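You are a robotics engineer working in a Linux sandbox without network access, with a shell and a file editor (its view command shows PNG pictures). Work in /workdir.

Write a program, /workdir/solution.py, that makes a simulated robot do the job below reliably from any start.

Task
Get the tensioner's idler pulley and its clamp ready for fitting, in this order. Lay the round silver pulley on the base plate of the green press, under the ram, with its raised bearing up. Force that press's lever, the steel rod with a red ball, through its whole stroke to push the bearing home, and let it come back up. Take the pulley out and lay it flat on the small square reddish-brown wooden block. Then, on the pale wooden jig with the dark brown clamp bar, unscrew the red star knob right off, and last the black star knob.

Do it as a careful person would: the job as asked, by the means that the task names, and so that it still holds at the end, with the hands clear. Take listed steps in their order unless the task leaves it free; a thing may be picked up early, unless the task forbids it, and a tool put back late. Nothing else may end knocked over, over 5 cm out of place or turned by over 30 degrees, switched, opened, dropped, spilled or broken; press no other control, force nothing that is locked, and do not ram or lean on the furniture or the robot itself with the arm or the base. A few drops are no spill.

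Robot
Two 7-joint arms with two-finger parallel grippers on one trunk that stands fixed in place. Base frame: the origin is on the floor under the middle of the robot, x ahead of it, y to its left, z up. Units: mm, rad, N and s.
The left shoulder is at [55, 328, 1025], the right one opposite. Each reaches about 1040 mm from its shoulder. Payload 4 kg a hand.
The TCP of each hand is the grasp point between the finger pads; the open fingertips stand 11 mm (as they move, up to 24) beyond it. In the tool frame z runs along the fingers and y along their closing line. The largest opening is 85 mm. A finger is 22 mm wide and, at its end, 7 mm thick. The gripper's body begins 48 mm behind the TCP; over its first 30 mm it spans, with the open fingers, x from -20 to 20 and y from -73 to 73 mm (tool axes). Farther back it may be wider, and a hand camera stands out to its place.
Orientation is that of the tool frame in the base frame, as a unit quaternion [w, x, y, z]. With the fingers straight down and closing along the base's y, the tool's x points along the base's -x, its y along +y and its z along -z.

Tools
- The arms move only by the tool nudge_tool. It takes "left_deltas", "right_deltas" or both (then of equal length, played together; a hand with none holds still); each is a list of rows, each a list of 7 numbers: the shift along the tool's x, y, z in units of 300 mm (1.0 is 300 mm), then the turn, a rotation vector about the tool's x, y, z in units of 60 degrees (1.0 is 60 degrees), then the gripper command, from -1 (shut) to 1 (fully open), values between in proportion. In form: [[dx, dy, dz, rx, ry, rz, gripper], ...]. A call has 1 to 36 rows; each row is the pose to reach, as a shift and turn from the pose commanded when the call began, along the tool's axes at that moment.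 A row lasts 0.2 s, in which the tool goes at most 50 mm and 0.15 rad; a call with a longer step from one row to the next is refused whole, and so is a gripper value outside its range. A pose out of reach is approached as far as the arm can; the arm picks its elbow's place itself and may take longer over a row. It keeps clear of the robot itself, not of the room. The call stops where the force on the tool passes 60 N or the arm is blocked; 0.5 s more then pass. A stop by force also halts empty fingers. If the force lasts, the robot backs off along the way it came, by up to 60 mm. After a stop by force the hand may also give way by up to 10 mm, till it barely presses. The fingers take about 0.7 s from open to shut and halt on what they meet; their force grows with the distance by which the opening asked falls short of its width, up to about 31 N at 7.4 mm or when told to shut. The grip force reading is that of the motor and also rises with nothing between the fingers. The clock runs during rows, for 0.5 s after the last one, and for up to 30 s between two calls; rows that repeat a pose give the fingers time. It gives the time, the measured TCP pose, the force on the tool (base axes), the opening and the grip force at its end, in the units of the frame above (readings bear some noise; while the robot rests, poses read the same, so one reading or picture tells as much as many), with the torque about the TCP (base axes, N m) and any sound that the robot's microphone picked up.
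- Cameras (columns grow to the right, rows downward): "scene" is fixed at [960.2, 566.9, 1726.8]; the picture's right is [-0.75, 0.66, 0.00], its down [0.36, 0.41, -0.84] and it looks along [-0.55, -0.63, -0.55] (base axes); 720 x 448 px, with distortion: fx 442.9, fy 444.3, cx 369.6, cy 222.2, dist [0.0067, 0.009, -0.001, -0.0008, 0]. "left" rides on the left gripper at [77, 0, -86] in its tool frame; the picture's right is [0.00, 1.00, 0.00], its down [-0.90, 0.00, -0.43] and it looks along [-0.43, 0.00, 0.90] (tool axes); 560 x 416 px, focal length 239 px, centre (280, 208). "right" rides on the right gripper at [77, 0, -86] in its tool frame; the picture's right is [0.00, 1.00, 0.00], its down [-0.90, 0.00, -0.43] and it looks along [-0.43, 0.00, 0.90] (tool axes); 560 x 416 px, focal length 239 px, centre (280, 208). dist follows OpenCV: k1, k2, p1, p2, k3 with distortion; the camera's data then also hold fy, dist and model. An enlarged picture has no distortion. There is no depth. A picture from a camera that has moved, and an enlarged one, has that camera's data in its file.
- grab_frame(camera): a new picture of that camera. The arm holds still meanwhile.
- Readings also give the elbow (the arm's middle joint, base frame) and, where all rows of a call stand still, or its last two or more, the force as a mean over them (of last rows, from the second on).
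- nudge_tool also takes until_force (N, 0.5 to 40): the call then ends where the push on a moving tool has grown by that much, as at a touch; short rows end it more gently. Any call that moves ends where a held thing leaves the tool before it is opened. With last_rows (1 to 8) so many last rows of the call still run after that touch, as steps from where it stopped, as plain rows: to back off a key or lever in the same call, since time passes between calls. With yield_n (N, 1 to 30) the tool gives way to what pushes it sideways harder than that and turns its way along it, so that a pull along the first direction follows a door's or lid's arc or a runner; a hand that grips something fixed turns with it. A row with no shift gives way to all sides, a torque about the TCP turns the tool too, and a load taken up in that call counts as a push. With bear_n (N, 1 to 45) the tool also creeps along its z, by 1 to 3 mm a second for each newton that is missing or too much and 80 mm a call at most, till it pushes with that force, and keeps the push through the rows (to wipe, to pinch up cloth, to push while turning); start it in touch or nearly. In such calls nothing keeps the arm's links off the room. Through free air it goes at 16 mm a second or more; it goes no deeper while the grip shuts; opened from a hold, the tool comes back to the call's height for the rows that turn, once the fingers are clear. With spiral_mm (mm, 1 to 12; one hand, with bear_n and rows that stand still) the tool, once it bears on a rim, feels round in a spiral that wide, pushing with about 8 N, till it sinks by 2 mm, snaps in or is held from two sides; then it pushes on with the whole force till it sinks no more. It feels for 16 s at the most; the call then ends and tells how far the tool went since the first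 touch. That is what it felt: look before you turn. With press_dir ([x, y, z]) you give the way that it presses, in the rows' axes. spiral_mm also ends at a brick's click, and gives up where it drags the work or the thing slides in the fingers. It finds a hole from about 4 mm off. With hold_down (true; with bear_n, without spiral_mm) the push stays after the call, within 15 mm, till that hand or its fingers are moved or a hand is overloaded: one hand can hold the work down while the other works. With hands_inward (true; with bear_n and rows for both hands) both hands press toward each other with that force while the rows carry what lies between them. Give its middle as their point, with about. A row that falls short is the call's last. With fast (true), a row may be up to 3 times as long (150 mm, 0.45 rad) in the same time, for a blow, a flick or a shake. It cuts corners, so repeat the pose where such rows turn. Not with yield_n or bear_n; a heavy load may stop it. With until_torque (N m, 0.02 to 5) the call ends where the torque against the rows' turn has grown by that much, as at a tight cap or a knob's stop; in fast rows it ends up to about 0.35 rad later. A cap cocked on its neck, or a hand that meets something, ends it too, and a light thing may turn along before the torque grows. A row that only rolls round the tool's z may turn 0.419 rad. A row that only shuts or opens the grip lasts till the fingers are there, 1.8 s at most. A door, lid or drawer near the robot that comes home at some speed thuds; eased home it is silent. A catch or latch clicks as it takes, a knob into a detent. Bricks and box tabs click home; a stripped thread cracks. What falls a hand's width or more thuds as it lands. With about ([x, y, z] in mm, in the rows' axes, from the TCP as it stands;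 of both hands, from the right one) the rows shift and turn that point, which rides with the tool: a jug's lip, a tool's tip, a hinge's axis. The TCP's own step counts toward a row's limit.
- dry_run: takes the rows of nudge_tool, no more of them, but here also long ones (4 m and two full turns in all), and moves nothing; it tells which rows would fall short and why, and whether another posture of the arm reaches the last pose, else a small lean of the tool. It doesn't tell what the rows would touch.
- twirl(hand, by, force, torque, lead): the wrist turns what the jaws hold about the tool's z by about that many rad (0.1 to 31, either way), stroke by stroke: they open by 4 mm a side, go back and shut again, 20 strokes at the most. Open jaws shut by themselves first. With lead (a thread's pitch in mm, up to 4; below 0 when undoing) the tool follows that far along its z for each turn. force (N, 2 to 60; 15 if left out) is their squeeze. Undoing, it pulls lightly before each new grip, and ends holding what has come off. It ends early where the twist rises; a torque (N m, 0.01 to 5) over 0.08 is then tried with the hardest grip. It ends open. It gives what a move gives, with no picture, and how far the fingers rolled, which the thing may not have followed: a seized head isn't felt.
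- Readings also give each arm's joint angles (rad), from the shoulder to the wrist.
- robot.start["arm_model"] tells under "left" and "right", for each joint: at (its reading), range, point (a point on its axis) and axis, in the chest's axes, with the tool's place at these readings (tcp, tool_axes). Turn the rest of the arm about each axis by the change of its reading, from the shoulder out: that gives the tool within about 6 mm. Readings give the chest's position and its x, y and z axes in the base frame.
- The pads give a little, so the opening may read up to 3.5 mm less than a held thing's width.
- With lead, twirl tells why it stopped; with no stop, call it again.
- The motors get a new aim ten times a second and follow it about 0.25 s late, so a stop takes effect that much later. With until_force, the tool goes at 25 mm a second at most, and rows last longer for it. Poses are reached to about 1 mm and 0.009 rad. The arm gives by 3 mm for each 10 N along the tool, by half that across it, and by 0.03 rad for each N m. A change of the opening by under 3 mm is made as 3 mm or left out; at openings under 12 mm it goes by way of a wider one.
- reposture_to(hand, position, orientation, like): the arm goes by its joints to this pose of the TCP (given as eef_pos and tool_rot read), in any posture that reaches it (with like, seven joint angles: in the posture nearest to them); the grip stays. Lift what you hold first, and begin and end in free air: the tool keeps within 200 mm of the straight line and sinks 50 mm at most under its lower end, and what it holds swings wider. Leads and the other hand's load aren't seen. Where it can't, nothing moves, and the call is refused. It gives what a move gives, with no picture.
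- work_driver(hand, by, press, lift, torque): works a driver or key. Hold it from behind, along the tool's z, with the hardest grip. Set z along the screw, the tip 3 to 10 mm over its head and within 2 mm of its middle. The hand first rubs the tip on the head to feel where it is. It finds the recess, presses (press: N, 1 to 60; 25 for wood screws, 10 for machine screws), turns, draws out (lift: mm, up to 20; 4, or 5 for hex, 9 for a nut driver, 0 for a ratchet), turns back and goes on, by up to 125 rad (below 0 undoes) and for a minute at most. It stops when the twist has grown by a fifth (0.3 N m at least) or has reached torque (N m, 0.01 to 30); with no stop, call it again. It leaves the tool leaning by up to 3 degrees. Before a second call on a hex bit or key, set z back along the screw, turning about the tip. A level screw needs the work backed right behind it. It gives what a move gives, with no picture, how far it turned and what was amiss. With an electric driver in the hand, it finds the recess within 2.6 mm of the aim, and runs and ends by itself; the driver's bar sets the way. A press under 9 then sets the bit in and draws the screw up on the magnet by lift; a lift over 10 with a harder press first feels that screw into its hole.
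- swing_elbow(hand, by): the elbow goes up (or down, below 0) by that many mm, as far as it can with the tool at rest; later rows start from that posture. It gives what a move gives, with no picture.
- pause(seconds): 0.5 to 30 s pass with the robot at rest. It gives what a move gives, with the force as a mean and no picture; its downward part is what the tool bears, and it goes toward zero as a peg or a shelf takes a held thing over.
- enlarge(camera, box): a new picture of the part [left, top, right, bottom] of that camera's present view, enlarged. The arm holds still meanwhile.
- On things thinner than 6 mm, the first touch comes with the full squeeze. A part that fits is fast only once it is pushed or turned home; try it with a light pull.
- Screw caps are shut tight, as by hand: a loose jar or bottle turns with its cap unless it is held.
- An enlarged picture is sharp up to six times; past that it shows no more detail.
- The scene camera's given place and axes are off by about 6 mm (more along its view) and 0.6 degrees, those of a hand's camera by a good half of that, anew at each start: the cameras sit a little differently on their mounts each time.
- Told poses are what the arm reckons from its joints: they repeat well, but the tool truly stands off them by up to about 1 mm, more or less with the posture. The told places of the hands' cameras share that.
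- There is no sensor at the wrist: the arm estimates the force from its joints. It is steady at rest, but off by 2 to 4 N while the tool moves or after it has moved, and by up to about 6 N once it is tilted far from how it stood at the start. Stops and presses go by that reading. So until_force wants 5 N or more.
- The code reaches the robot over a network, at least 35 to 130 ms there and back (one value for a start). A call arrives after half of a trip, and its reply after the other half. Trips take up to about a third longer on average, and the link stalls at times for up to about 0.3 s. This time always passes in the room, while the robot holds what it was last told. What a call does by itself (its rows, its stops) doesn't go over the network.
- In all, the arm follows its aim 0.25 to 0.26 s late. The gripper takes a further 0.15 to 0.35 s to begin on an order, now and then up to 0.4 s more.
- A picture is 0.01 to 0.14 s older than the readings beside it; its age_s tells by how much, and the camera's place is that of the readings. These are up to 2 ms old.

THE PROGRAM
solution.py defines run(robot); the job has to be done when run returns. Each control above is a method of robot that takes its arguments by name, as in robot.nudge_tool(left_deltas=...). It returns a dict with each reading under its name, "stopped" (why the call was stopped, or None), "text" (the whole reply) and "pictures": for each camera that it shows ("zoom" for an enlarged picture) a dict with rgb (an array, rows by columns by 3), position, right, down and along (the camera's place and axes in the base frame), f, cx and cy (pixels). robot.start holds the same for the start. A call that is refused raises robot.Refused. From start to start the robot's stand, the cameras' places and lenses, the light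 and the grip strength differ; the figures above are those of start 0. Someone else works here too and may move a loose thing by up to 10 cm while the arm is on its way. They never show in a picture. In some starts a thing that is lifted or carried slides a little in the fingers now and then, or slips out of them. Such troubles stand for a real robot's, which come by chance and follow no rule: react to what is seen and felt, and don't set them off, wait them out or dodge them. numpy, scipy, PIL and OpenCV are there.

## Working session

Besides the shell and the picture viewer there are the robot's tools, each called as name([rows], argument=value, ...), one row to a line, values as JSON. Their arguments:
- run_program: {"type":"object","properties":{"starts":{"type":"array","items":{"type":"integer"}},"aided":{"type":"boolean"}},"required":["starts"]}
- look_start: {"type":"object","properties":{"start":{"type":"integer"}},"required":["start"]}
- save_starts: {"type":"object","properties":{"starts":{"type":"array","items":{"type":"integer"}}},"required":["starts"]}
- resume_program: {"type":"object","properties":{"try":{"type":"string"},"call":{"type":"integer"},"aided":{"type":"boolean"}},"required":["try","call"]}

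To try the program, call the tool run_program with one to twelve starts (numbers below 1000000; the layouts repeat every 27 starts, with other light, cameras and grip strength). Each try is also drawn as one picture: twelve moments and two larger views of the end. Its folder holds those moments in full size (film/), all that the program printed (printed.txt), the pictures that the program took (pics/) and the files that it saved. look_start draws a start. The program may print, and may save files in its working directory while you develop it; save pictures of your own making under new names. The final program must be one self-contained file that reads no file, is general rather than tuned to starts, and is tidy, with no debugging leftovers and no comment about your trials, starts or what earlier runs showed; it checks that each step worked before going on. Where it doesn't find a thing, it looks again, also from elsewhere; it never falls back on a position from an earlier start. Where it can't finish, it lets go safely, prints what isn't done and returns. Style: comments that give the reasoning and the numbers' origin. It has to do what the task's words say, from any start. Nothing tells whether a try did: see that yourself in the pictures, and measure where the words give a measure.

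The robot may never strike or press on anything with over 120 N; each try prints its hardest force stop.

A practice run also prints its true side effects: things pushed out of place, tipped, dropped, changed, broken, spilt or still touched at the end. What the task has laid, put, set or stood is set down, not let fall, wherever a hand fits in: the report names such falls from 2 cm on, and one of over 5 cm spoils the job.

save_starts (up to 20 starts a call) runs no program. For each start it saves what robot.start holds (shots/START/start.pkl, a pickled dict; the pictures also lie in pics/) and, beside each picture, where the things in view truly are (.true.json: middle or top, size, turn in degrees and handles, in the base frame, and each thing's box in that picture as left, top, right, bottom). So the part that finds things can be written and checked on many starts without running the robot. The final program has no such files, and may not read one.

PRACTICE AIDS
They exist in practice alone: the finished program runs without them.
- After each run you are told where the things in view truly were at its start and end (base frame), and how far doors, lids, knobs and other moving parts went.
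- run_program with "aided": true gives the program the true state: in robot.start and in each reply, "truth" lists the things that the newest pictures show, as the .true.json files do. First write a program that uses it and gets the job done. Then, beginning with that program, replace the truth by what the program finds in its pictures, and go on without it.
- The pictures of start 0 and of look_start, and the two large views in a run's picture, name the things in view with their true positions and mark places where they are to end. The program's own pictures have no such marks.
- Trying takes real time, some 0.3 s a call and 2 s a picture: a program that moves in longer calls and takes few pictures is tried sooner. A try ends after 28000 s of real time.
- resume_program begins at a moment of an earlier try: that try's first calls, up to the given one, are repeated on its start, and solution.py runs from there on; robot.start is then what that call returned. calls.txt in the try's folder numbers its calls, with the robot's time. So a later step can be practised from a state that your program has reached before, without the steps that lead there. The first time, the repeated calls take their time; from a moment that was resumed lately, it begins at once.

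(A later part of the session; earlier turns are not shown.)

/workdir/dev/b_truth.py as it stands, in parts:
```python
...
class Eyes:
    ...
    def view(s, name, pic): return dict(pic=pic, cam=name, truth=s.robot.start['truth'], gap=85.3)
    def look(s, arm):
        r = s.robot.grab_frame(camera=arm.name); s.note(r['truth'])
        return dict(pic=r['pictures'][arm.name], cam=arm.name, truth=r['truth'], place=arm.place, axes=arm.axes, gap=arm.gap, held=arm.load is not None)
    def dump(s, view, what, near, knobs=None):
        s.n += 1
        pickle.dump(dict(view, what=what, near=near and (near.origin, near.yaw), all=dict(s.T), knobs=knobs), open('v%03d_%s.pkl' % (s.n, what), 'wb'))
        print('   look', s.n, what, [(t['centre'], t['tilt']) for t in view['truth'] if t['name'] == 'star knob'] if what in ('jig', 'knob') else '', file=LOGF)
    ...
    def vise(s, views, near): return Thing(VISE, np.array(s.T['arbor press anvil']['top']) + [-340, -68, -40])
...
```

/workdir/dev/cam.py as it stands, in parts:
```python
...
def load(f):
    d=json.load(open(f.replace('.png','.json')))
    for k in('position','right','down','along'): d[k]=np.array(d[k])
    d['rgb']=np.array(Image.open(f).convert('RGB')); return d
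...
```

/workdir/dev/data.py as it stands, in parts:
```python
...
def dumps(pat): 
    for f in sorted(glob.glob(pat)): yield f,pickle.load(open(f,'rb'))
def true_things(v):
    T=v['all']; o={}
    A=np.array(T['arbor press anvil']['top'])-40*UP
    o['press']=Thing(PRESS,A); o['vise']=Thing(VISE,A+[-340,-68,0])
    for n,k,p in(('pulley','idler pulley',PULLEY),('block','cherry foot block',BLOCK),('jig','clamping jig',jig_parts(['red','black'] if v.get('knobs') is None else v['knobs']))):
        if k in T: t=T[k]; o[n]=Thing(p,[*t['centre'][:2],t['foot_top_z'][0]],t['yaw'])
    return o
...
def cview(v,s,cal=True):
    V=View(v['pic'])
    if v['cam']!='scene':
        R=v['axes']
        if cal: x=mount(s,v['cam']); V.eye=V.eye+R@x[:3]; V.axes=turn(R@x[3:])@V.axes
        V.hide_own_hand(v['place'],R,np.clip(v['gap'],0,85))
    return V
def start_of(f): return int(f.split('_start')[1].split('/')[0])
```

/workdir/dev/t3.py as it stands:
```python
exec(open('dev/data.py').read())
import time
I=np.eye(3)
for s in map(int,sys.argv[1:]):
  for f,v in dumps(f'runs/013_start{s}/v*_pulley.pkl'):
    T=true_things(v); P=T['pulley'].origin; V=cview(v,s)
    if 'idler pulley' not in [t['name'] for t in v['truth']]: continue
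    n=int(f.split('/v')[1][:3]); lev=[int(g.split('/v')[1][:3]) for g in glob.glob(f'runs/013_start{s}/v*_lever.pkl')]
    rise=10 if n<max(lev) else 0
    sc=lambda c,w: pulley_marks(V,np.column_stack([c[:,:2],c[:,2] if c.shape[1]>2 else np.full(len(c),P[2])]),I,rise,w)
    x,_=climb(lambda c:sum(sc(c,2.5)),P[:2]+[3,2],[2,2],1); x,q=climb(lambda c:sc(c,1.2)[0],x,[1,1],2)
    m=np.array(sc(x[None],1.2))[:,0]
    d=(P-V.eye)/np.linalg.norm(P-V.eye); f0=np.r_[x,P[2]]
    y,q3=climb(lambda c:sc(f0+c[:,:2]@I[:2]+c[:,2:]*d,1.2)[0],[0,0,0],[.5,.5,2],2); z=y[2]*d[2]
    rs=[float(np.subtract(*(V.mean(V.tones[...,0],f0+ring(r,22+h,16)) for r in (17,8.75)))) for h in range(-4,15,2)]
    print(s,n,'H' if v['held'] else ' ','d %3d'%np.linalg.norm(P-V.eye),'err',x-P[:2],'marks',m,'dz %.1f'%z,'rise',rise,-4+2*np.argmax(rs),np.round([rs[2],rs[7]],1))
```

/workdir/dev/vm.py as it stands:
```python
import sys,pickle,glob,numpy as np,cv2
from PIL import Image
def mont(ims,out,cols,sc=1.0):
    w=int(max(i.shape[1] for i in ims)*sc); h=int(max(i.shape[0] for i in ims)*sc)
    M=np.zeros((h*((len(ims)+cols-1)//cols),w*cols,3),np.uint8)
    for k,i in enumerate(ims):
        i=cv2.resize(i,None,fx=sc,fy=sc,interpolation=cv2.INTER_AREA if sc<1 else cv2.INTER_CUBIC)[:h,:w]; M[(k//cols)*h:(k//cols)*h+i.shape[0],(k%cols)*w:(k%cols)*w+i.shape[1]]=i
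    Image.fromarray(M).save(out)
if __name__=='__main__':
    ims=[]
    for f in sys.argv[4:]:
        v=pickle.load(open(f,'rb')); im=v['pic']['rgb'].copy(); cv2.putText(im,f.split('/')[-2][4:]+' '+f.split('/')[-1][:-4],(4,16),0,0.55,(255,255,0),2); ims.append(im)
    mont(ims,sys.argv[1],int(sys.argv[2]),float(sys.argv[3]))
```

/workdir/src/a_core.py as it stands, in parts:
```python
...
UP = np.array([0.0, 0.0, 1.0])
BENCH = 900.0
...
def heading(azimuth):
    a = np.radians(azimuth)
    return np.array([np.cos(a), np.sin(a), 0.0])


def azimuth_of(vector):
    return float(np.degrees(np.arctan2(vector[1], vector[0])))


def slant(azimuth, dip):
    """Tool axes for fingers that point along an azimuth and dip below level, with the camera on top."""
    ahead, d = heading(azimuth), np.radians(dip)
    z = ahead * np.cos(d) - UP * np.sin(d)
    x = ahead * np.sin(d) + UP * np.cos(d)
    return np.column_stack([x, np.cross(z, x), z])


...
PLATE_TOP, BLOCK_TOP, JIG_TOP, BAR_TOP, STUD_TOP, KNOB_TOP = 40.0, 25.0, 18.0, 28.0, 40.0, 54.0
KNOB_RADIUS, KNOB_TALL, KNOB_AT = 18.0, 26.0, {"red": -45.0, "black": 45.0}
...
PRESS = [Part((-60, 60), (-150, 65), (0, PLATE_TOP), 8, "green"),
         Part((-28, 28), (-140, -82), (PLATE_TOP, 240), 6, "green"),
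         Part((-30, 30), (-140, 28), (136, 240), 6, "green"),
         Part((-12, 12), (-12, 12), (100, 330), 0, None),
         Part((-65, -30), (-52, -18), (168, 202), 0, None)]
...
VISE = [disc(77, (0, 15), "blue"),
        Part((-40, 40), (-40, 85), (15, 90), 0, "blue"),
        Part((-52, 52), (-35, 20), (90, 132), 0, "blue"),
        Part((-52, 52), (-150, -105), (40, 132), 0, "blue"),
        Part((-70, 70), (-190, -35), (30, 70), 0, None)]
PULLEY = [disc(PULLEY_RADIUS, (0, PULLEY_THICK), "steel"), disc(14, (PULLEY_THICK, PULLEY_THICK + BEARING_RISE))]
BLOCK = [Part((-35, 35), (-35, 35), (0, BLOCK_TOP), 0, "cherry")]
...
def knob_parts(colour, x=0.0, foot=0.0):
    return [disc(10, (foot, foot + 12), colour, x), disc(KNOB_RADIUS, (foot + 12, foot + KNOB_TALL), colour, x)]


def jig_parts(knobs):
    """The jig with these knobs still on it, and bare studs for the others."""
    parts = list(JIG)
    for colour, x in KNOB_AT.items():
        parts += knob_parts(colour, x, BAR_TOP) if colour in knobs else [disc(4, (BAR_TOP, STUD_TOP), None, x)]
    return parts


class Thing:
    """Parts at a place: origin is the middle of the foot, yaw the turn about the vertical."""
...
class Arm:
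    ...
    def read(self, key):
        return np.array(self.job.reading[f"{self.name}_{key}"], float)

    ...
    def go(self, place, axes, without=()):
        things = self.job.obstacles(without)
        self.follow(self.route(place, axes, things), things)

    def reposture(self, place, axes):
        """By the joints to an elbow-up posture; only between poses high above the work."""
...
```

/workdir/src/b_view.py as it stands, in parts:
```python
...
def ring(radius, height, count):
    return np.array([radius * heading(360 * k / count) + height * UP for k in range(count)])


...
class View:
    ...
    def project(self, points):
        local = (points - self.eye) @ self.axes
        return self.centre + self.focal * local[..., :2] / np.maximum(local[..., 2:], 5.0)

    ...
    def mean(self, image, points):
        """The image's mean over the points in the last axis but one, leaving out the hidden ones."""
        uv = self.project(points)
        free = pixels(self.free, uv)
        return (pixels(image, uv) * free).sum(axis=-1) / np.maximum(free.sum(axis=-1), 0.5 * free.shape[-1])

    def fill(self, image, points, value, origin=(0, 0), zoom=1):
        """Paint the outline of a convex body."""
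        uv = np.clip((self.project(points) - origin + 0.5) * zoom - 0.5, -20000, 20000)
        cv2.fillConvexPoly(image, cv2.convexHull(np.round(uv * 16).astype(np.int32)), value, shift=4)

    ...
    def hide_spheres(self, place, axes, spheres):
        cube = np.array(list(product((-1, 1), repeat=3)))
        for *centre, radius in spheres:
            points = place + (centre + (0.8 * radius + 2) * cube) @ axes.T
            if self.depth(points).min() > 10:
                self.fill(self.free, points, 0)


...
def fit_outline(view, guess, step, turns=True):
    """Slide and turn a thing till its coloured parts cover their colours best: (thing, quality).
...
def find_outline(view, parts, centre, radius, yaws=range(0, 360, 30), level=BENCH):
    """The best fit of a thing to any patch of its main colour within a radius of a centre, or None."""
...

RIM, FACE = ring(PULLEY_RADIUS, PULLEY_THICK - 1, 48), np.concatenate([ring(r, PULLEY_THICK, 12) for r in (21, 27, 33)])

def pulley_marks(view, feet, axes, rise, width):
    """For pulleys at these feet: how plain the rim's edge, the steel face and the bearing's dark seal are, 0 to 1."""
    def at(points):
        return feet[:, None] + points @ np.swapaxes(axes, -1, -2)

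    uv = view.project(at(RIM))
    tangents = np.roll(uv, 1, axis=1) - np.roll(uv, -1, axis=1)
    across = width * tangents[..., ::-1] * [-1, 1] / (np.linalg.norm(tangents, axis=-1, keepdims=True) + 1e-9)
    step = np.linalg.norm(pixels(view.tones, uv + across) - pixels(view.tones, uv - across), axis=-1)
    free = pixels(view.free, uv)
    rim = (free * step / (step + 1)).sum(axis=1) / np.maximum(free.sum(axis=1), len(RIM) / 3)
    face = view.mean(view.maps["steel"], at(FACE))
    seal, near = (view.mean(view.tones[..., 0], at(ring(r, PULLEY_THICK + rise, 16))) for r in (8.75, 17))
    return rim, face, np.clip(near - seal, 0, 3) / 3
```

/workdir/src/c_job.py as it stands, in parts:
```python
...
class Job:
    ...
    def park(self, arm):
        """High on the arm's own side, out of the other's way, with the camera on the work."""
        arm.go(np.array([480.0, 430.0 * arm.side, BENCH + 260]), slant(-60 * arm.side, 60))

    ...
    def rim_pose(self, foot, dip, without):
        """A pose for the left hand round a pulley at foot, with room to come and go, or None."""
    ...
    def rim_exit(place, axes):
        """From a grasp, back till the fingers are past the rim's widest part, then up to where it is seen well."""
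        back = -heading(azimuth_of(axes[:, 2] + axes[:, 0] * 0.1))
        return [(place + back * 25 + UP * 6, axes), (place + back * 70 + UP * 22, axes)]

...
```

```bash
cd /workdir && cat > dev/t4.py <<'E'
exec(open('dev/data.py').read())
ims=[]
for s,n in((1,7),(1,14),(5,8),(5,19),(7,23),(5,9),(1,19),(5,3)):
    v=pickle.load(open(f'runs/013_start{s}/v{n:03d}_pulley.pkl','rb')); V=cview(v,s); P=true_things(v)['pulley'].origin
    uv=V.project(P+ring(40,21,48)); c=uv.mean(0); h=int(np.ptp(uv[:,0])*0.62); lo=(c-h).astype(int); Z=460/(2*h)
    M=np.array([[Z,0,-lo[0]*Z],[0,Z,-lo[1]*Z]]); im=cv2.warpAffine(v['pic']['rgb'],M,(460,460),flags=cv2.INTER_CUBIC)
    for r,z,col in((40,22,(255,0,0)),(36,22,(0,255,0)),(40,0,(0,0,255)),(11,22+(10 if n<16 else 0),(255,255,0))):
        for q in (V.project(P+ring(r,z,24))-lo)*Z: cv2.circle(im,tuple(q.round().astype(int).tolist()),1,col,-1)
    ims.append(im)
mont(ims,'pics/m0.png',4,1)
E
python dev/t4.py
```

```text
(no output)
```

View /workdir/pics/m0.png

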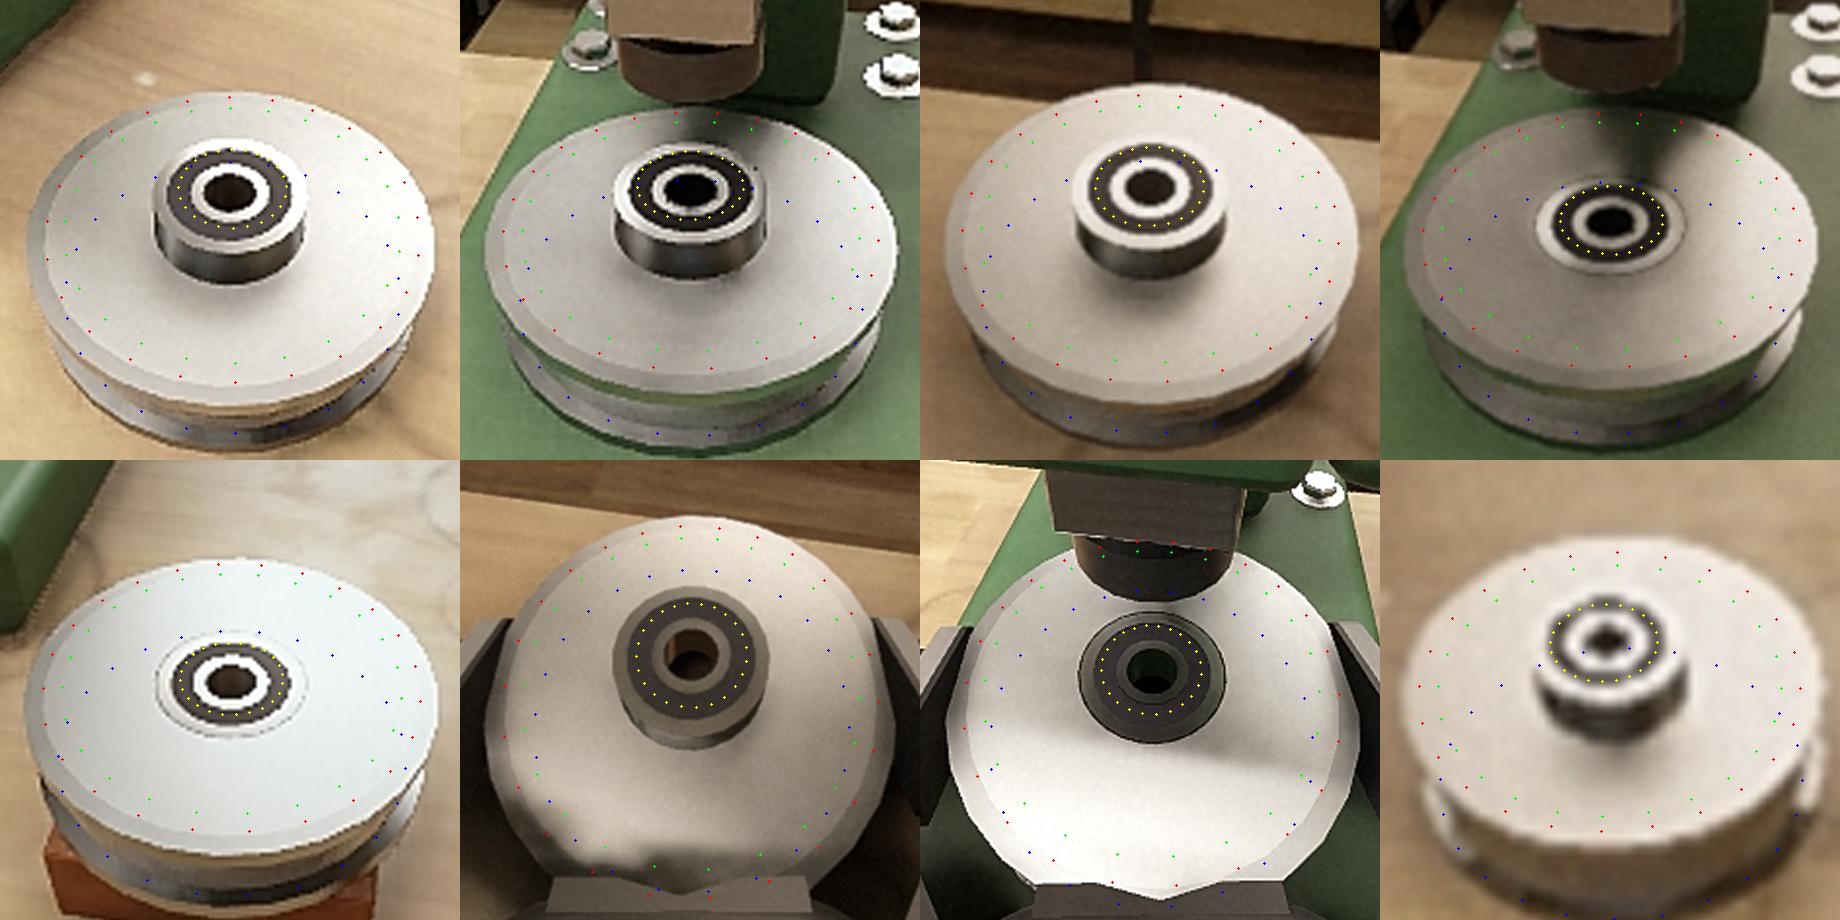

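```bash
cd /workdir && cat > dev/t5.py <<'E'
exec(open('dev/data.py').read())
I=np.eye(3); D=[]
for s in (1,2,24,5,3,7):
  for f,v in dumps(f'runs/013_start{s}/v*_pulley.pkl'):
    if v['held'] or 'idler pulley' not in [t['name'] for t in v['truth']]: continue
    P=true_things(v)['pulley'].origin; V=cview(v,s); n=int(f.split('/v')[1][:3]); lev=[int(g.split('/v')[1][:3]) for g in glob.glob(f'runs/013_start{s}/v*_lever.pkl')]
    if np.linalg.norm(P-V.eye)<250: D.append((V,P,10 if n<max(lev) else 0))
g=np.array([[a,b,0] for a in np.arange(-2,2.1,.5) for b in np.arange(-2,2.1,.5)])
for z in(19,20,21,22):
    o=[]
    for r in(43,44,44.5,45,45.5,46):
        RIM=ring(r,z,48); S=np.array([pulley_marks(V,P+g,I,h,1.2)[0] for V,P,h in D]); o.append('%.3f %s'%(S.max(1).mean(),g[S.argmax(1)].mean(0)[:2].round(1)))
    print(z,o)
print(np.array([[r,np.mean([V.mean(V.tones[...,0],P+ring(r,22+h,24)) for V,P,h in D])] for r in np.arange(2,20,1.)]).T)
E
python dev/t5.py
```

```text
19 ['0.419 [-1.1 -1.6]', '0.552 [ 0.2 -1.4]', '0.616 [ 0.4 -1.4]', '0.640 [ 0.5 -1.6]', '0.600 [ 0.6 -1.6]', '0.543 [ 0.6 -0.8]']
20 ['0.462 [-0.6 -1. ]', '0.614 [ 0.1 -0.8]', '0.653 [ 0.3 -0.9]', '0.629 [ 0.4 -1.1]', '0.572 [ 0.4 -0.9]', '0.524 [0.7 0.1]']
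21 ['0.519 [-0.1  0. ]', '0.652 [ 0.1 -0.1]', '0.639 [ 0.2 -0.3]', '0.586 [ 0.3 -0.4]', '0.533 [0.4 0.3]', '0.500 [0.7 1.2]']
22 ['0.585 [-0.3  1. ]', '0.645 [0.  0.5]', '0.594 [0.1 0.5]', '0.538 [0.2 0.8]', '0.497 [0.7 1.3]', '0.464 [1.  1.6]']
[[ 2.    3.    4.    5.    6.    7.    8.    9.   10.   11.   12.   13.   14.   15.   16.   17.   18.   19.  ]
 [ 2.9   3.24  4.11  5.63  7.15  7.62  6.92  5.94  5.46  5.56  6.22  7.27  7.96  8.11  8.1   8.08  8.07  8.13]]
```

```bash
cd /workdir && sed -i 's/RIM, FACE = ring(PULLEY_RADIUS, PULLEY_THICK - 1, 48), np.concatenate(\[ring(r, PULLEY_THICK, 12) for r in (21, 27, 33)\])/RIM, FACE = ring(44.2, 20.8, 48), np.concatenate([ring(r, PULLEY_THICK, 12) for r in (23, 30, 37)])/; s/for r in (8.75, 17))/for r in (10.3, 17))/' src/b_view.py && sed -i 's/for r in (17,8.75)/for r in (17,10.3)/' dev/t3.py && python dev/t3.py 1 5 7 24 | grep -v 'marks \[0. 0'
```

```text
1 3   d 508 err [1.25 1.  ] marks [0.67 1.   0.73] dz -0.3 rise 10 10 [1.4 2.2]
1 7   d 178 err [0.5  0.25] marks [0.61 1.   0.89] dz -0.8 rise 10 10 [0.7 2.7]
1 8   d 127 err [0.   0.75] marks [0.61 1.   0.91] dz -0.5 rise 10 14 [2.  2.7]
1 9 H d 128 err [0.   0.25] marks [0.7  0.99 0.81] dz -0.0 rise 10 14 [1.5 2.4]
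1 10   d 180 err [0.25 1.  ] marks [0.69 1.   0.64] dz -0.8 rise 10 -2 [1.1 1.9]
1 11   d 183 err [0. 1.] marks [0.68 0.99 0.75] dz -0.7 rise 10 10 [1.3 2.2]
1 12   d 125 err [-0.25  1.25] marks [0.73 0.98 0.67] dz -0.4 rise 10 -4 [1.9 2. ]
1 13 H d 125 err [0.25 0.  ] marks [0.41 0.73 0.79] dz -0.5 rise 10 8 [1.8 2.4]
1 14   d 183 err [0.   0.25] marks [0.74 0.92 1.  ] dz -0.4 rise 10 10 [1.4 3.1]
1 18   d 181 err [0.25 0.5 ] marks [0.74 0.92 1.  ] dz -0.4 rise 0 -2 [3.1 0.8]
1 19   d 125 err [-0.25  0.  ] marks [0.59 0.82 0.98] dz -0.5 rise 0 -2 [2.9 0.8]
1 22 H d 126 err [0. 1.] marks [0.58 1.   1.  ] dz -0.4 rise 0 -2 [3.1 1.3]
1 23   d 184 err [0.25 0.  ] marks [0.6  1.   0.93] dz -0.7 rise 0 -2 [2.8 0.4]
5 3   d 505 err [-0.5  -1.75] marks [0.67 1.   0.58] dz 2.9 rise 10 10 [1.3 1.8]
5 7   d 224 err [ 0.   -1.25] marks [0.7  1.   0.79] dz 1.6 rise 10 10 [0.4 2.4]
5 8   d 175 err [-0.25 -0.5 ] marks [0.71 1.   1.  ] dz 0.8 rise 10 10 [0.8 4. ]
5 9   d 122 err [ 0.   -0.25] marks [0.69 0.73 1.  ] dz -0.0 rise 10 12 [1.6 3.3]
5 10 H d 123 err [ 0.5  -0.75] marks [0.71 0.99 0.97] dz -0.0 rise 10 12 [1.8 2.9]
5 11   d 175 err [ 0.  -0.5] marks [0.67 0.99 0.69] dz 0.4 rise 10 -2 [1.4 2.1]
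5 12   d 179 err [ 0.   -0.75] marks [0.67 0.97 0.85] dz 0.4 rise 10 10 [1.3 2.6]
5 13   d 120 err [ 0.25 -0.25] marks [0.73 0.98 0.78] dz -0.0 rise 10 10 [1.8 2.4]
5 14 H d 130 err [ 0.75 -0.25] marks [0.53 0.84 0.8 ] dz 0.5 rise 10 10 [2.1 2.4]
5 15   d 186 err [ 0.25 -0.75] marks [0.7  0.93 0.91] dz 0.4 rise 10 8 [1.4 2.7]
5 19   d 178 err [ 0.25 -0.5 ] marks [0.71 0.92 1.  ] dz 0.7 rise 0 -2 [3.1 0.9]
5 20   d 120 err [0.25 0.25] marks [0.65 0.84 1.  ] dz -0.0 rise 0 0 [3.3 1.3]
5 23 H d 122 err [ 0.75 -2.5 ] marks [0.52 1.   0.96] dz -0.0 rise 0 0 [2.9 1. ]
5 24   d 179 err [ 0.   -1.25] marks [0.61 1.   1.  ] dz 0.4 rise 0 -2 [3.3 0.5]
7 3   d 514 err [-0.25  1.5 ] marks [0.62 1.   0.62] dz -1.0 rise 10 -4 [1.2 1.9]
7 7   d 188 err [ 0.25 -0.5 ] marks [0.63 1.   0.91] dz -0.8 rise 10 10 [1.2 2.7]
7 8   d 138 err [ 0.25 -0.25] marks [0.64 1.   0.96] dz -0.5 rise 10 14 [2.  2.9]
7 9 H d 139 err [ 0.25 -0.5 ] marks [0.72 0.95 0.93] dz -0.0 rise 10 14 [2.  2.8]
7 10   d 189 err [ 0.75 -0.75] marks [0.7  0.99 0.79] dz -0.8 rise 10 -4 [1.2 2.4]
7 11   d 194 err [ 1.  -0.5] marks [0.7  0.94 0.85] dz -0.4 rise 10 10 [1.4 2.6]
7 12   d 137 err [ 0.75 -0.5 ] marks [0.76 0.98 0.79] dz -0.0 rise 10 10 [1.8 2.4]
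7 13 H d 137 err [ 0.   -0.25] marks [0.31 0.58 0.57] dz -2.3 rise 10 -2 [1.8 1.7]
7 14   d 194 err [ 0.25 -0.5 ] marks [0.69 0.92 1.  ] dz -0.8 rise 10 8 [1.6 3.1]
7 18   d 192 err [ 0.25 -0.75] marks [0.7 0.9 1. ] dz -0.8 rise 0 -2 [3.1 1.3]
7 19   d 137 err [ 0.  -0.5] marks [0.52 0.83 0.91] dz -0.5 rise 0 0 [2.7 1.9]
7 22 H d 137 err [ 0.75 -0.25] marks [0.62 1.   1.  ] dz -0.5 rise 0 0 [3.8 1.5]
7 23   d 194 err [0.25 0.  ] marks [0.61 1.   1.  ] dz -0.8 rise 0 -2 [3.4 0.6]
24 3   d 504 err [ 1.   -4.25] marks [0.62 1.   0.4 ] dz 5.2 rise 10 -4 [0.8 1.2]
24 7   d 173 err [ 0.75 -1.  ] marks [0.58 1.   0.89] dz 0.8 rise 10 10 [1.2 2.7]
24 8   d 121 err [ 0.5  -0.25] marks [0.6 1.  1. ] dz -0.0 rise 10 12 [2.  3.1]
24 9 H d 121 err [ 0.75 -1.  ] marks [0.67 0.96 0.87] dz 0.5 rise 10 14 [1.7 2.6]
24 10   d 172 err [ 0.5  -1.25] marks [0.64 0.98 0.55] dz 1.2 rise 10 -2 [1.4 1.6]
24 11   d 177 err [ 0.75 -1.75] marks [0.64 0.97 0.67] dz 1.1 rise 10 10 [0.9 2. ]
24 12   d 120 err [ 0.75 -1.  ] marks [0.7  0.98 0.63] dz 0.5 rise 10 -4 [1.9 1.9]
24 13 H d 120 err [ 0.5 -0.5] marks [0.44 0.73 0.73] dz -0.0 rise 10 8 [1.7 2.2]
24 14   d 179 err [ 0.5 -1. ] marks [0.68 0.88 0.91] dz 1.5 rise 10 10 [0.9 2.7]
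24 18   d 176 err [ 0.5 -1. ] marks [0.69 0.9  0.87] dz 1.1 rise 0 -2 [2.6 0.4]
24 19   d 120 err [0.5 0. ] marks [0.58 0.83 0.95] dz 0.9 rise 0 0 [2.8 1.1]
24 22 H d 120 err [ 0.   -0.75] marks [0.54 1.   1.  ] dz 1.4 rise 0 0 [3.3 1.3]
24 23   d 180 err [ 0.25 -0.75] marks [0.57 1.   0.94] dz 1.1 rise 0 -2 [2.8 0.3]
```

```bash
cd /workdir && cat > dev/t6.py <<'E'
exec(open('dev/data.py').read())
import time
def err(t,T,sym=360): return np.r_[(t.origin-T.origin)[:2],(t.yaw-T.yaw+sym/2)%sym-sym/2].round(1)
for s in map(int,sys.argv[1:]):
  lastjig=0
  for f,v in dumps(f'runs/013_start{s}/v*.pkl'):
    w=v['what']; n=int(f.split('/v')[1][:3])
    if v['cam']=='scene' or w in('pulley','lever','knob'): continue
    T=true_things(v); V=cview(v,s); t0=time.time(); o=''
    if v['held'] and w=='block': V.hide_spheres(v['place'],v['axes'],[(0,0,2,0)]) ; V.fill(V.free,T['pulley'].origin+np.r_[ring(47,-2,24),ring(47,24,24)],0)
    elif w=='block' and n>10: V.fill(V.free,T['pulley'].origin+np.r_[ring(46,0,24),ring(46,22,24)],0)
    if w=='jig' and v['gap']>30 and v['gap']<50: continue
    if w=='jig' and v['gap']>30 and lastjig>=2: lastjig+=1; continue
    if w=='jig': lastjig=lastjig+1 if v['gap']>30 else 0
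    t,q=find_outline(V,T[w].parts,T[w].origin,250,range(-60,61,30) if w=='press' else range(0,360,30))
    if w=='press' and n==2:
        u,q2=find_outline(V,VISE,T[w].origin,600,range(-60,61,30)); o='vise %s %.2f'%(u and err(u,T['vise']),q2)
    if w=='jig' and t:
        for c in v['knobs']:
            k0=t.at(KNOB_AT[c],0,BAR_TOP); k,q2=fit_outline(V,Thing(knob_parts(c),k0),2.0,False); kt=T['jig'].at(KNOB_AT[c],0,BAR_TOP)
            o+=' %s %s %s %.2f'%(c,(k0-kt)[:2].round(1),(k.origin-kt)[:2].round(1),q2)
    print(s,n,v['cam'][0],w,'gap %d'%v['gap'],t and err(t,T[w],90 if w=='block' else 360),'%.2f'%q,o,'%.1fs'%(time.time()-t0))
E
(python dev/t6.py 1 5 7 > /tmp/a.txt &  python dev/t6.py 2 3 24 > /tmp/b.txt; wait); cat /tmp/a.txt /tmp/b.txt
```

```text
1 2 l press gap 85 [ 3.   4.2 -1.4] 0.96 vise [  0.2  -4.3 -18.9] 0.55 0.8s
1 4 l block gap 85 [1.3 1.  1.2] 0.93  0.1s
1 5 l jig gap 85 [1.3 1.4 0.9] 0.80  red [2.  1.4] [2.5 3.7] 0.88 black [0.6 1.4] [1.1 0.4] 0.80 0.3s
1 6 l press gap 85 None 0.00  0.0s
1 20 l block gap 73 [0.2 5.8 0.8] 0.95  0.1s
1 21 l block gap 73 None 0.00  0.0s
1 24 l block gap 85 None 0.00  0.0s
1 25 l jig gap 0 [ 0.6  2.1 -0.2] 0.89  red [0.4 2.1] [0.7 2.6] 0.85 black [0.8 2.1] [0.3 2.4] 0.94 0.3s
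1 26 r jig gap 56 [-1.   1.5  1.3] 0.86  red [0.  1.6] [0.3 0.8] 0.88 black [-2.   1.5] [-3.   2.8] 0.72 0.5s
1 27 r jig gap 56 [-0.7  1.1  1.4] 0.83  red [0.4 1.1] [0.4 0.6] 0.84 black [-1.8  1. ] [-2.8  2.8] 0.64 0.7s
5 2 l press gap 85 [ 0.2  2.3 -1.1] 0.97 vise [ -3.3  -8.2 -17. ] 0.55 0.9s
5 4 l block gap 85 [-0.4 -1.4  1.2] 0.93  0.1s
5 5 l jig gap 85 [-1.  -0.8  0.7] 0.81  red [-0.4 -0.8] [0.3 1.2] 0.90 black [-1.5 -0.8] [-0.5 -0.6] 0.80 0.3s
5 6 l press gap 85 None 0.00  0.0s
5 21 l block gap 75 [-0.7  9.5 -1.1] 0.71  0.1s
5 22 l block gap 75 None 0.00  0.0s
5 25 l block gap 85 None 0.00  0.0s
5 26 l jig gap 0 [-0.8  1.5  0.5] 0.81  red [-0.3  1.5] [-0.3  1.5] 0.80 black [-1.2  1.5] [-0.7  1.7] 0.94 0.3s
5 27 r jig gap 56 [-0.6  0.6  0.2] 0.89  red [-0.5  0.6] [-0.2  0.9] 0.88 black [-0.8  0.6] [-1.3  0.9] 0.75 0.5s
5 28 r jig gap 56 [-0.7  1.2  0.2] 0.87  red [-0.5  1.2] [0.2 1.2] 0.83 black [-0.9  1.2] [-2.4  2.7] 0.63 0.7s
7 2 l press gap 85 [-0.2  5.8 -1.1] 0.95 vise [-0.6 -5.1 -6.9] 0.64 0.7s
7 4 l block gap 85 [-0.4  0.1  0.8] 0.65  0.1s
7 5 l jig gap 85 [-0.2  0.2  0.3] 0.83  red [0.  0.2] [0.8 2.2] 0.88 black [-0.5  0.2] [0.5 0.2] 0.84 0.3s
7 6 l press gap 85 [-1.1  6.4  2.7] 0.00  0.3s
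7 20 l block gap 76 None 0.00  0.0s
7 21 l block gap 76 None 0.00  0.0s
7 24 l block gap 85 None 0.00  0.0s
7 25 l jig gap 0 [-0.2  1.4  0.7] 0.63  red [0.4 1.4] [0.4 1.9] 0.60 black [-0.7  1.4] [-0.5  1.2] 0.92 0.3s
7 26 r jig gap 55 [-0.6  2.4  0.8] 0.85  red [0.  2.4] [0.3 2.4] 0.86 black [-1.3  2.4] [-1.8  2.6] 0.73 0.6s
7 27 r jig gap 55 [-0.9  3.2  1. ] 0.80  red [-0.1  3.2] [0.4 3.2] 0.83 black [-1.7  3.2] [-2.7  3.9] 0.66 0.7s
7 38 r jig gap 0 [-0.9  2.7  1.3] 0.75  black [-1.9  2.7] [-1.2  0.7] 0.76 0.2s
7 39 l jig gap 56 [0.6 1.2 0.9] 0.84  black [-0.1  1.2] [ 0.9 -0.1] 0.85 0.5s
7 40 l jig gap 56 [ 0.7  1.6 -0.1] 0.84  black [0.8 1.6] [1.5 0.6] 0.82 0.4s
2 2 l press gap 85 [ 1.7  3.  -1.4] 0.97 vise [-0.9 -6.1 -4.6] 0.60 0.8s
2 4 l block gap 85 [ 0.4 -1.3  0.4] 0.93  0.1s
2 5 l jig gap 85 [-0.  -0.1  0.7] 0.83  red [ 0.5 -0.1] [1.3 2.1] 0.89 black [-0.5 -0.1] [ 0.5 -0.4] 0.81 0.3s
2 6 l press gap 85 None 0.00  0.0s
2 20 l block gap 77 [0.5 3.  0.8] 0.97  0.1s
2 21 l block gap 77 None 0.00  0.0s
2 24 l block gap 85 None 0.00  0.0s
2 25 l jig gap 0 [-0.7  1.7  0.5] 0.88  red [-0.3  1.8] [-0.3  1.8] 0.86 black [-1.1  1.7] [-1.4  1.5] 0.92 0.3s
2 26 r jig gap 56 [-0.2  0.3  0.6] 0.88  red [0.2 0.3] [0.7 0.8] 0.87 black [-0.7  0.3] [-1.   0.6] 0.75 0.5s
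2 27 r jig gap 56 [0.  0.2 0.1] 0.86  red [0.1 0.2] [1.6 1.2] 0.82 black [-0.1  0.2] [-1.6  1.2] 0.63 0.7s
2 38 r jig gap 0 [0.7 2.6 2. ] 0.73  black [-0.9  2.6] [0.1 1.1] 0.75 0.2s
2 39 l jig gap 55 [0.7 1.7 1.4] 0.86  black [-0.3  1.7] [-0.1  1.2] 0.85 0.6s
2 40 l jig gap 55 [0.4 1.9 0.8] 0.83  black [-0.2  1.9] [-0.2  1.4] 0.78 0.3s
3 2 l press gap 85 [ 1.9  1.3 -1.2] 0.96 vise [-1.6 -7.6 -4.1] 0.62 0.7s
3 4 l block gap 85 [-0.2 -1.6  0.4] 0.94  0.1s
3 5 l jig gap 85 [-0.4  0.2  0.5] 0.79  red [-0.   0.2] [0.7 1.9] 0.89 black [-0.7  0.2] [-0.2 -1.1] 0.78 0.3s
3 6 l press gap 85 None 0.00  0.0s
3 20 l block gap 74 [-1.   3.4  0.8] 0.97  0.1s
3 21 l block gap 74 None 0.00  0.0s
3 24 l block gap 85 None 0.00  0.0s
3 25 l jig gap 0 [-0.7  1.5  0.4] 0.89  red [-0.4  1.5] [-0.4  2. ] 0.84 black [-1.   1.5] [-1.  2.] 0.89 0.3s
3 26 r jig gap 56 [1.  0.6 0.5] 0.86  red [1.4 0.6] [1.9 0.8] 0.87 black [0.6 0.6] [-0.4  1.6] 0.73 0.5s
3 27 r jig gap 56 [0.8 0.7 0.9] 0.84  red [1.6 0.7] [2.3 0.9] 0.82 black [0.1 0.7] [-1.4  1.9] 0.62 0.7s
3 38 r jig gap 0 [-0.2  3.6  1.3] 0.69  black [-1.2  3.6] [-0.4  1.9] 0.70 0.2s
3 39 l jig gap 56 [-0.7  0.9  0.7] 0.81  black [-1.2  0.9] [-1.2  0.4] 0.80 0.6s
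3 40 l jig gap 56 [-0.5  1.3  0.8] 0.77  black [-1.1  1.3] [-1.6  1.5] 0.70 0.3s
24 2 l press gap 85 [ 3.2 -0.6 -1. ] 0.97 vise [-1.4 -9.7 -5. ] 0.59 0.8s
24 4 l block gap 85 [ 1.1 -4.1  0. ] 0.93  0.1s
24 5 l jig gap 85 [ 0.1 -1.4  1.6] 0.79  red [ 1.4 -1.3] [1.6 0.4] 0.89 black [-1.1 -1.4] [ 1.1 -1.1] 0.78 0.3s
24 6 l press gap 85 None 0.00  0.0s
24 20 l block gap 73 [0.3 2.1 1.2] 0.97  0.1s
24 21 l block gap 73 None 0.00  0.0s
24 24 l block gap 85 None 0.00  0.0s
24 25 l jig gap 0 [-0.8  0.5  0.5] 0.90  red [-0.3  0.5] [-0.1  0.2] 0.86 black [-1.2  0.5] [-1.2  0.7] 0.93 0.3s
24 26 r jig gap 56 [-0.9  1.6  0.5] 0.87  red [-0.4  1.6] [0.1 1.1] 0.88 black [-1.3  1.6] [-2.5  2.6] 0.70 0.4s
24 27 r jig gap 56 [-0.6  2.6  0.8] 0.86  red [0.1 2.6] [0.3 1.6] 0.84 black [-1.2  2.6] [-2.2  4.3] 0.55 0.5s
24 38 r jig gap 0 [-0.3  3.1  1.4] 0.75  black [-1.4  3. ] [-0.7  0.5] 0.77 0.2s
24 39 l jig gap 56 [1.3 1.7 0.5] 0.85  black [0.9 1.7] [1.4 0.4] 0.82 0.4s
24 40 l jig gap 56 [1.4 2.4 0.7] 0.85  black [0.9 2.4] [0.9 2.2] 0.74 0.3s
```

```bash
cd /workdir && cat > dev/showmaps.py <<'E'
exec(open('dev/data.py').read())
COL=dict(green=(0,200,0),blue=(0,0,255),steel=(200,200,255),cherry=(255,140,0),brown=(130,60,130),red=(255,0,0),black=(0,90,90),wood=(70,60,30))
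def showmap(V):
    im=sum(V.maps[c][...,None]*np.array(k) for c,k in COL.items())*(0.4+0.6*V.free[...,None]); return np.clip(im,0,255).astype(np.uint8)
if __name__=='__main__':
    a=[];b=[]
    for f in sys.argv[1:]:
        f=glob.glob(f'runs/{f}*')[0]; v=pickle.load(open(f,'rb')); V=cview(v,start_of(f)); a.append(v['pic']['rgb']); b.append(showmap(V))
    mont(a+b,'pics/m0.png',len(a),min(1,3.4/len(a)))
E
python dev/showmaps.py 013_start5/v021 013_start7/v004 013_start7/v025 013_start1/v006
```

```text
(no output)
```

View /workdir/pics/m0.png

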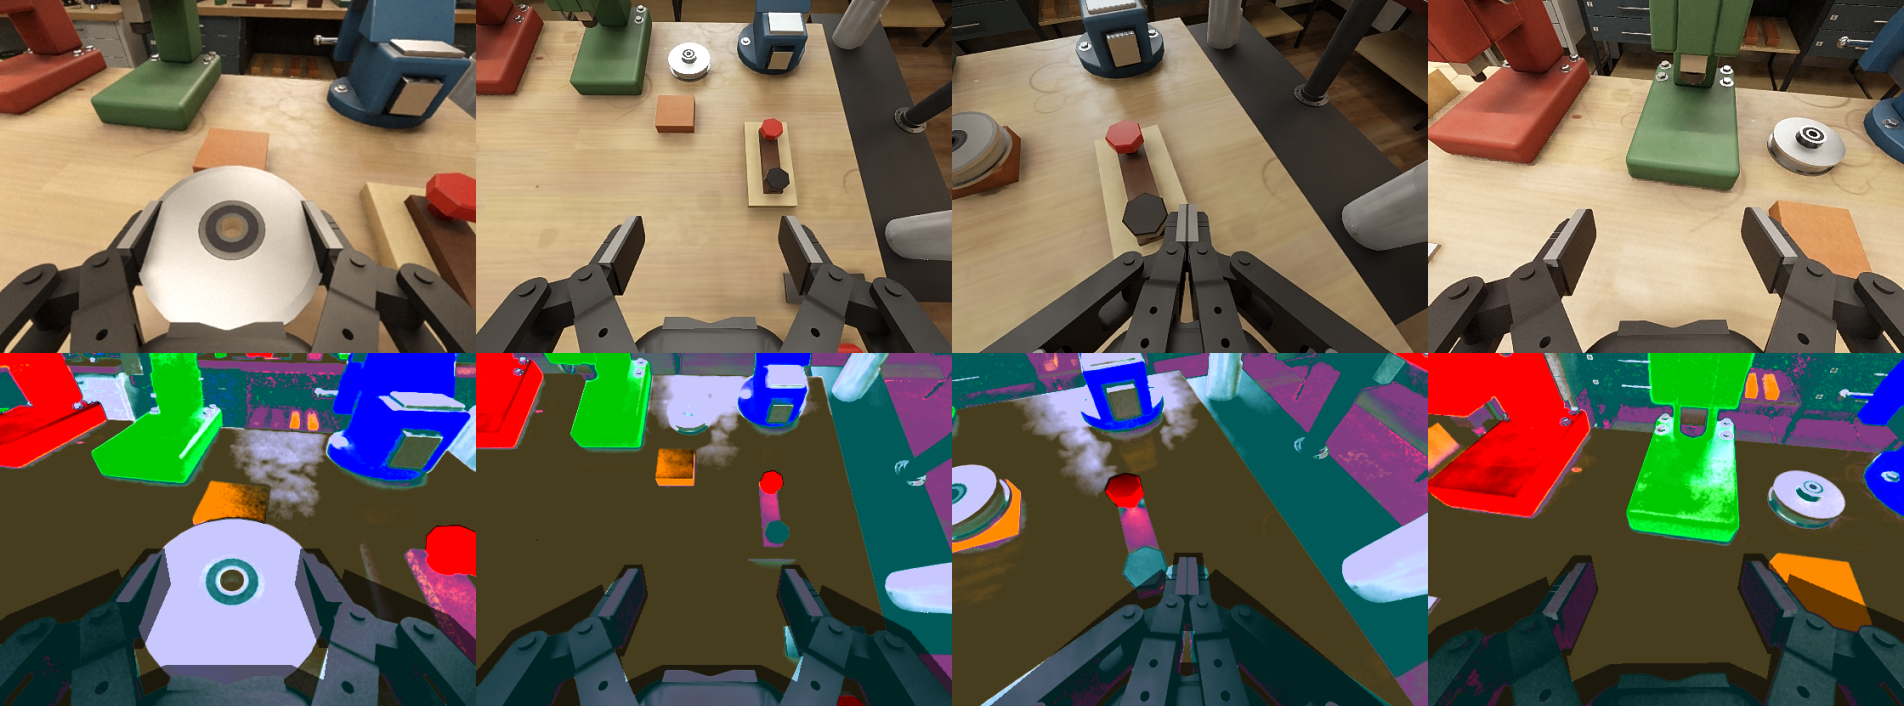

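```bash
cd /workdir && cat > dev/e9.py <<'E'


def run(robot):
    job = Job(robot); E = job.eyes; L = job.left
    def snap(what, arm=None): E.dump(E.look(arm or L), what, None, ['red', 'black'])
    for cam in ('scene', 'left', 'right'):
        v = E.view(cam, robot.start['pictures'][cam]); a = {'left': job.left, 'right': job.right}.get(cam)
        if a: v.update(place=a.place, axes=a.axes, held=False)
        E.dump(v, 'start' + cam, None, ['red', 'black'])
    L.reposture(np.array([520.0, 400, 1160]), slant(-80, 35)); snap('overview')
    press = job.things['press'] = Thing(PRESS, np.array(E.T['arbor press anvil']['top']) - 40 * UP)
    job.things['vise'] = E.vise(0, 0)
    for name, k, parts in (('pulley', 'idler pulley', PULLEY), ('block', 'cherry foot block', BLOCK), ('jig', 'clamping jig', jig_parts(['red', 'black']))):
        t = E.T[k]; job.things[name] = Thing(parts, [*t['centre'][:2], 900], t['yaw'])
    T = job.things
    L.go(press.at(-210, 340, 200), slant(-90, 35)); snap('survey')
    L.go(press.at(0, 170, 100), slant(-85, 35)); snap('press')
    L.go(press.at(-25, 130, 100), slant(-80, 20)); snap('press')
    g = job.rim_pose(T['pulley'].origin, 30, ['pulley']) or job.rim_pose(T['pulley'].origin, 40, ['pulley'])
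    L.go(*job.rim_exit(*g)[1]); snap('pulley')
    L.go(T['block'].at(0, 0, 75) - 170 * heading(-80), slant(-80, 20)); snap('block')
    L.go(T['jig'].origin + [0, 200, 150], slant(-90, 45)); snap('jig')
    k = T['jig'].at(45, 0, KNOB_TOP)
    L.go(k + 45 * UP, slant(-60, 90)); snap('jig')
    job.park(L)
    R = job.right; k = T['jig'].at(-45, 0, KNOB_TOP); o = azimuth_of(k - R.joints.points[1])
    R.reposture(np.array([450.0, k[1] - 260, BENCH + 240]), slant(o - 50, 75))
    R.go(k + 45 * UP, slant(o - 50, 90)); snap('jig', R)
E
cat src/a_core.py dev/b_truth.py <(sed '/^def run(robot)/,$d' src/c_job.py) dev/e9.py > solution.py
```

```text
(no output)
```

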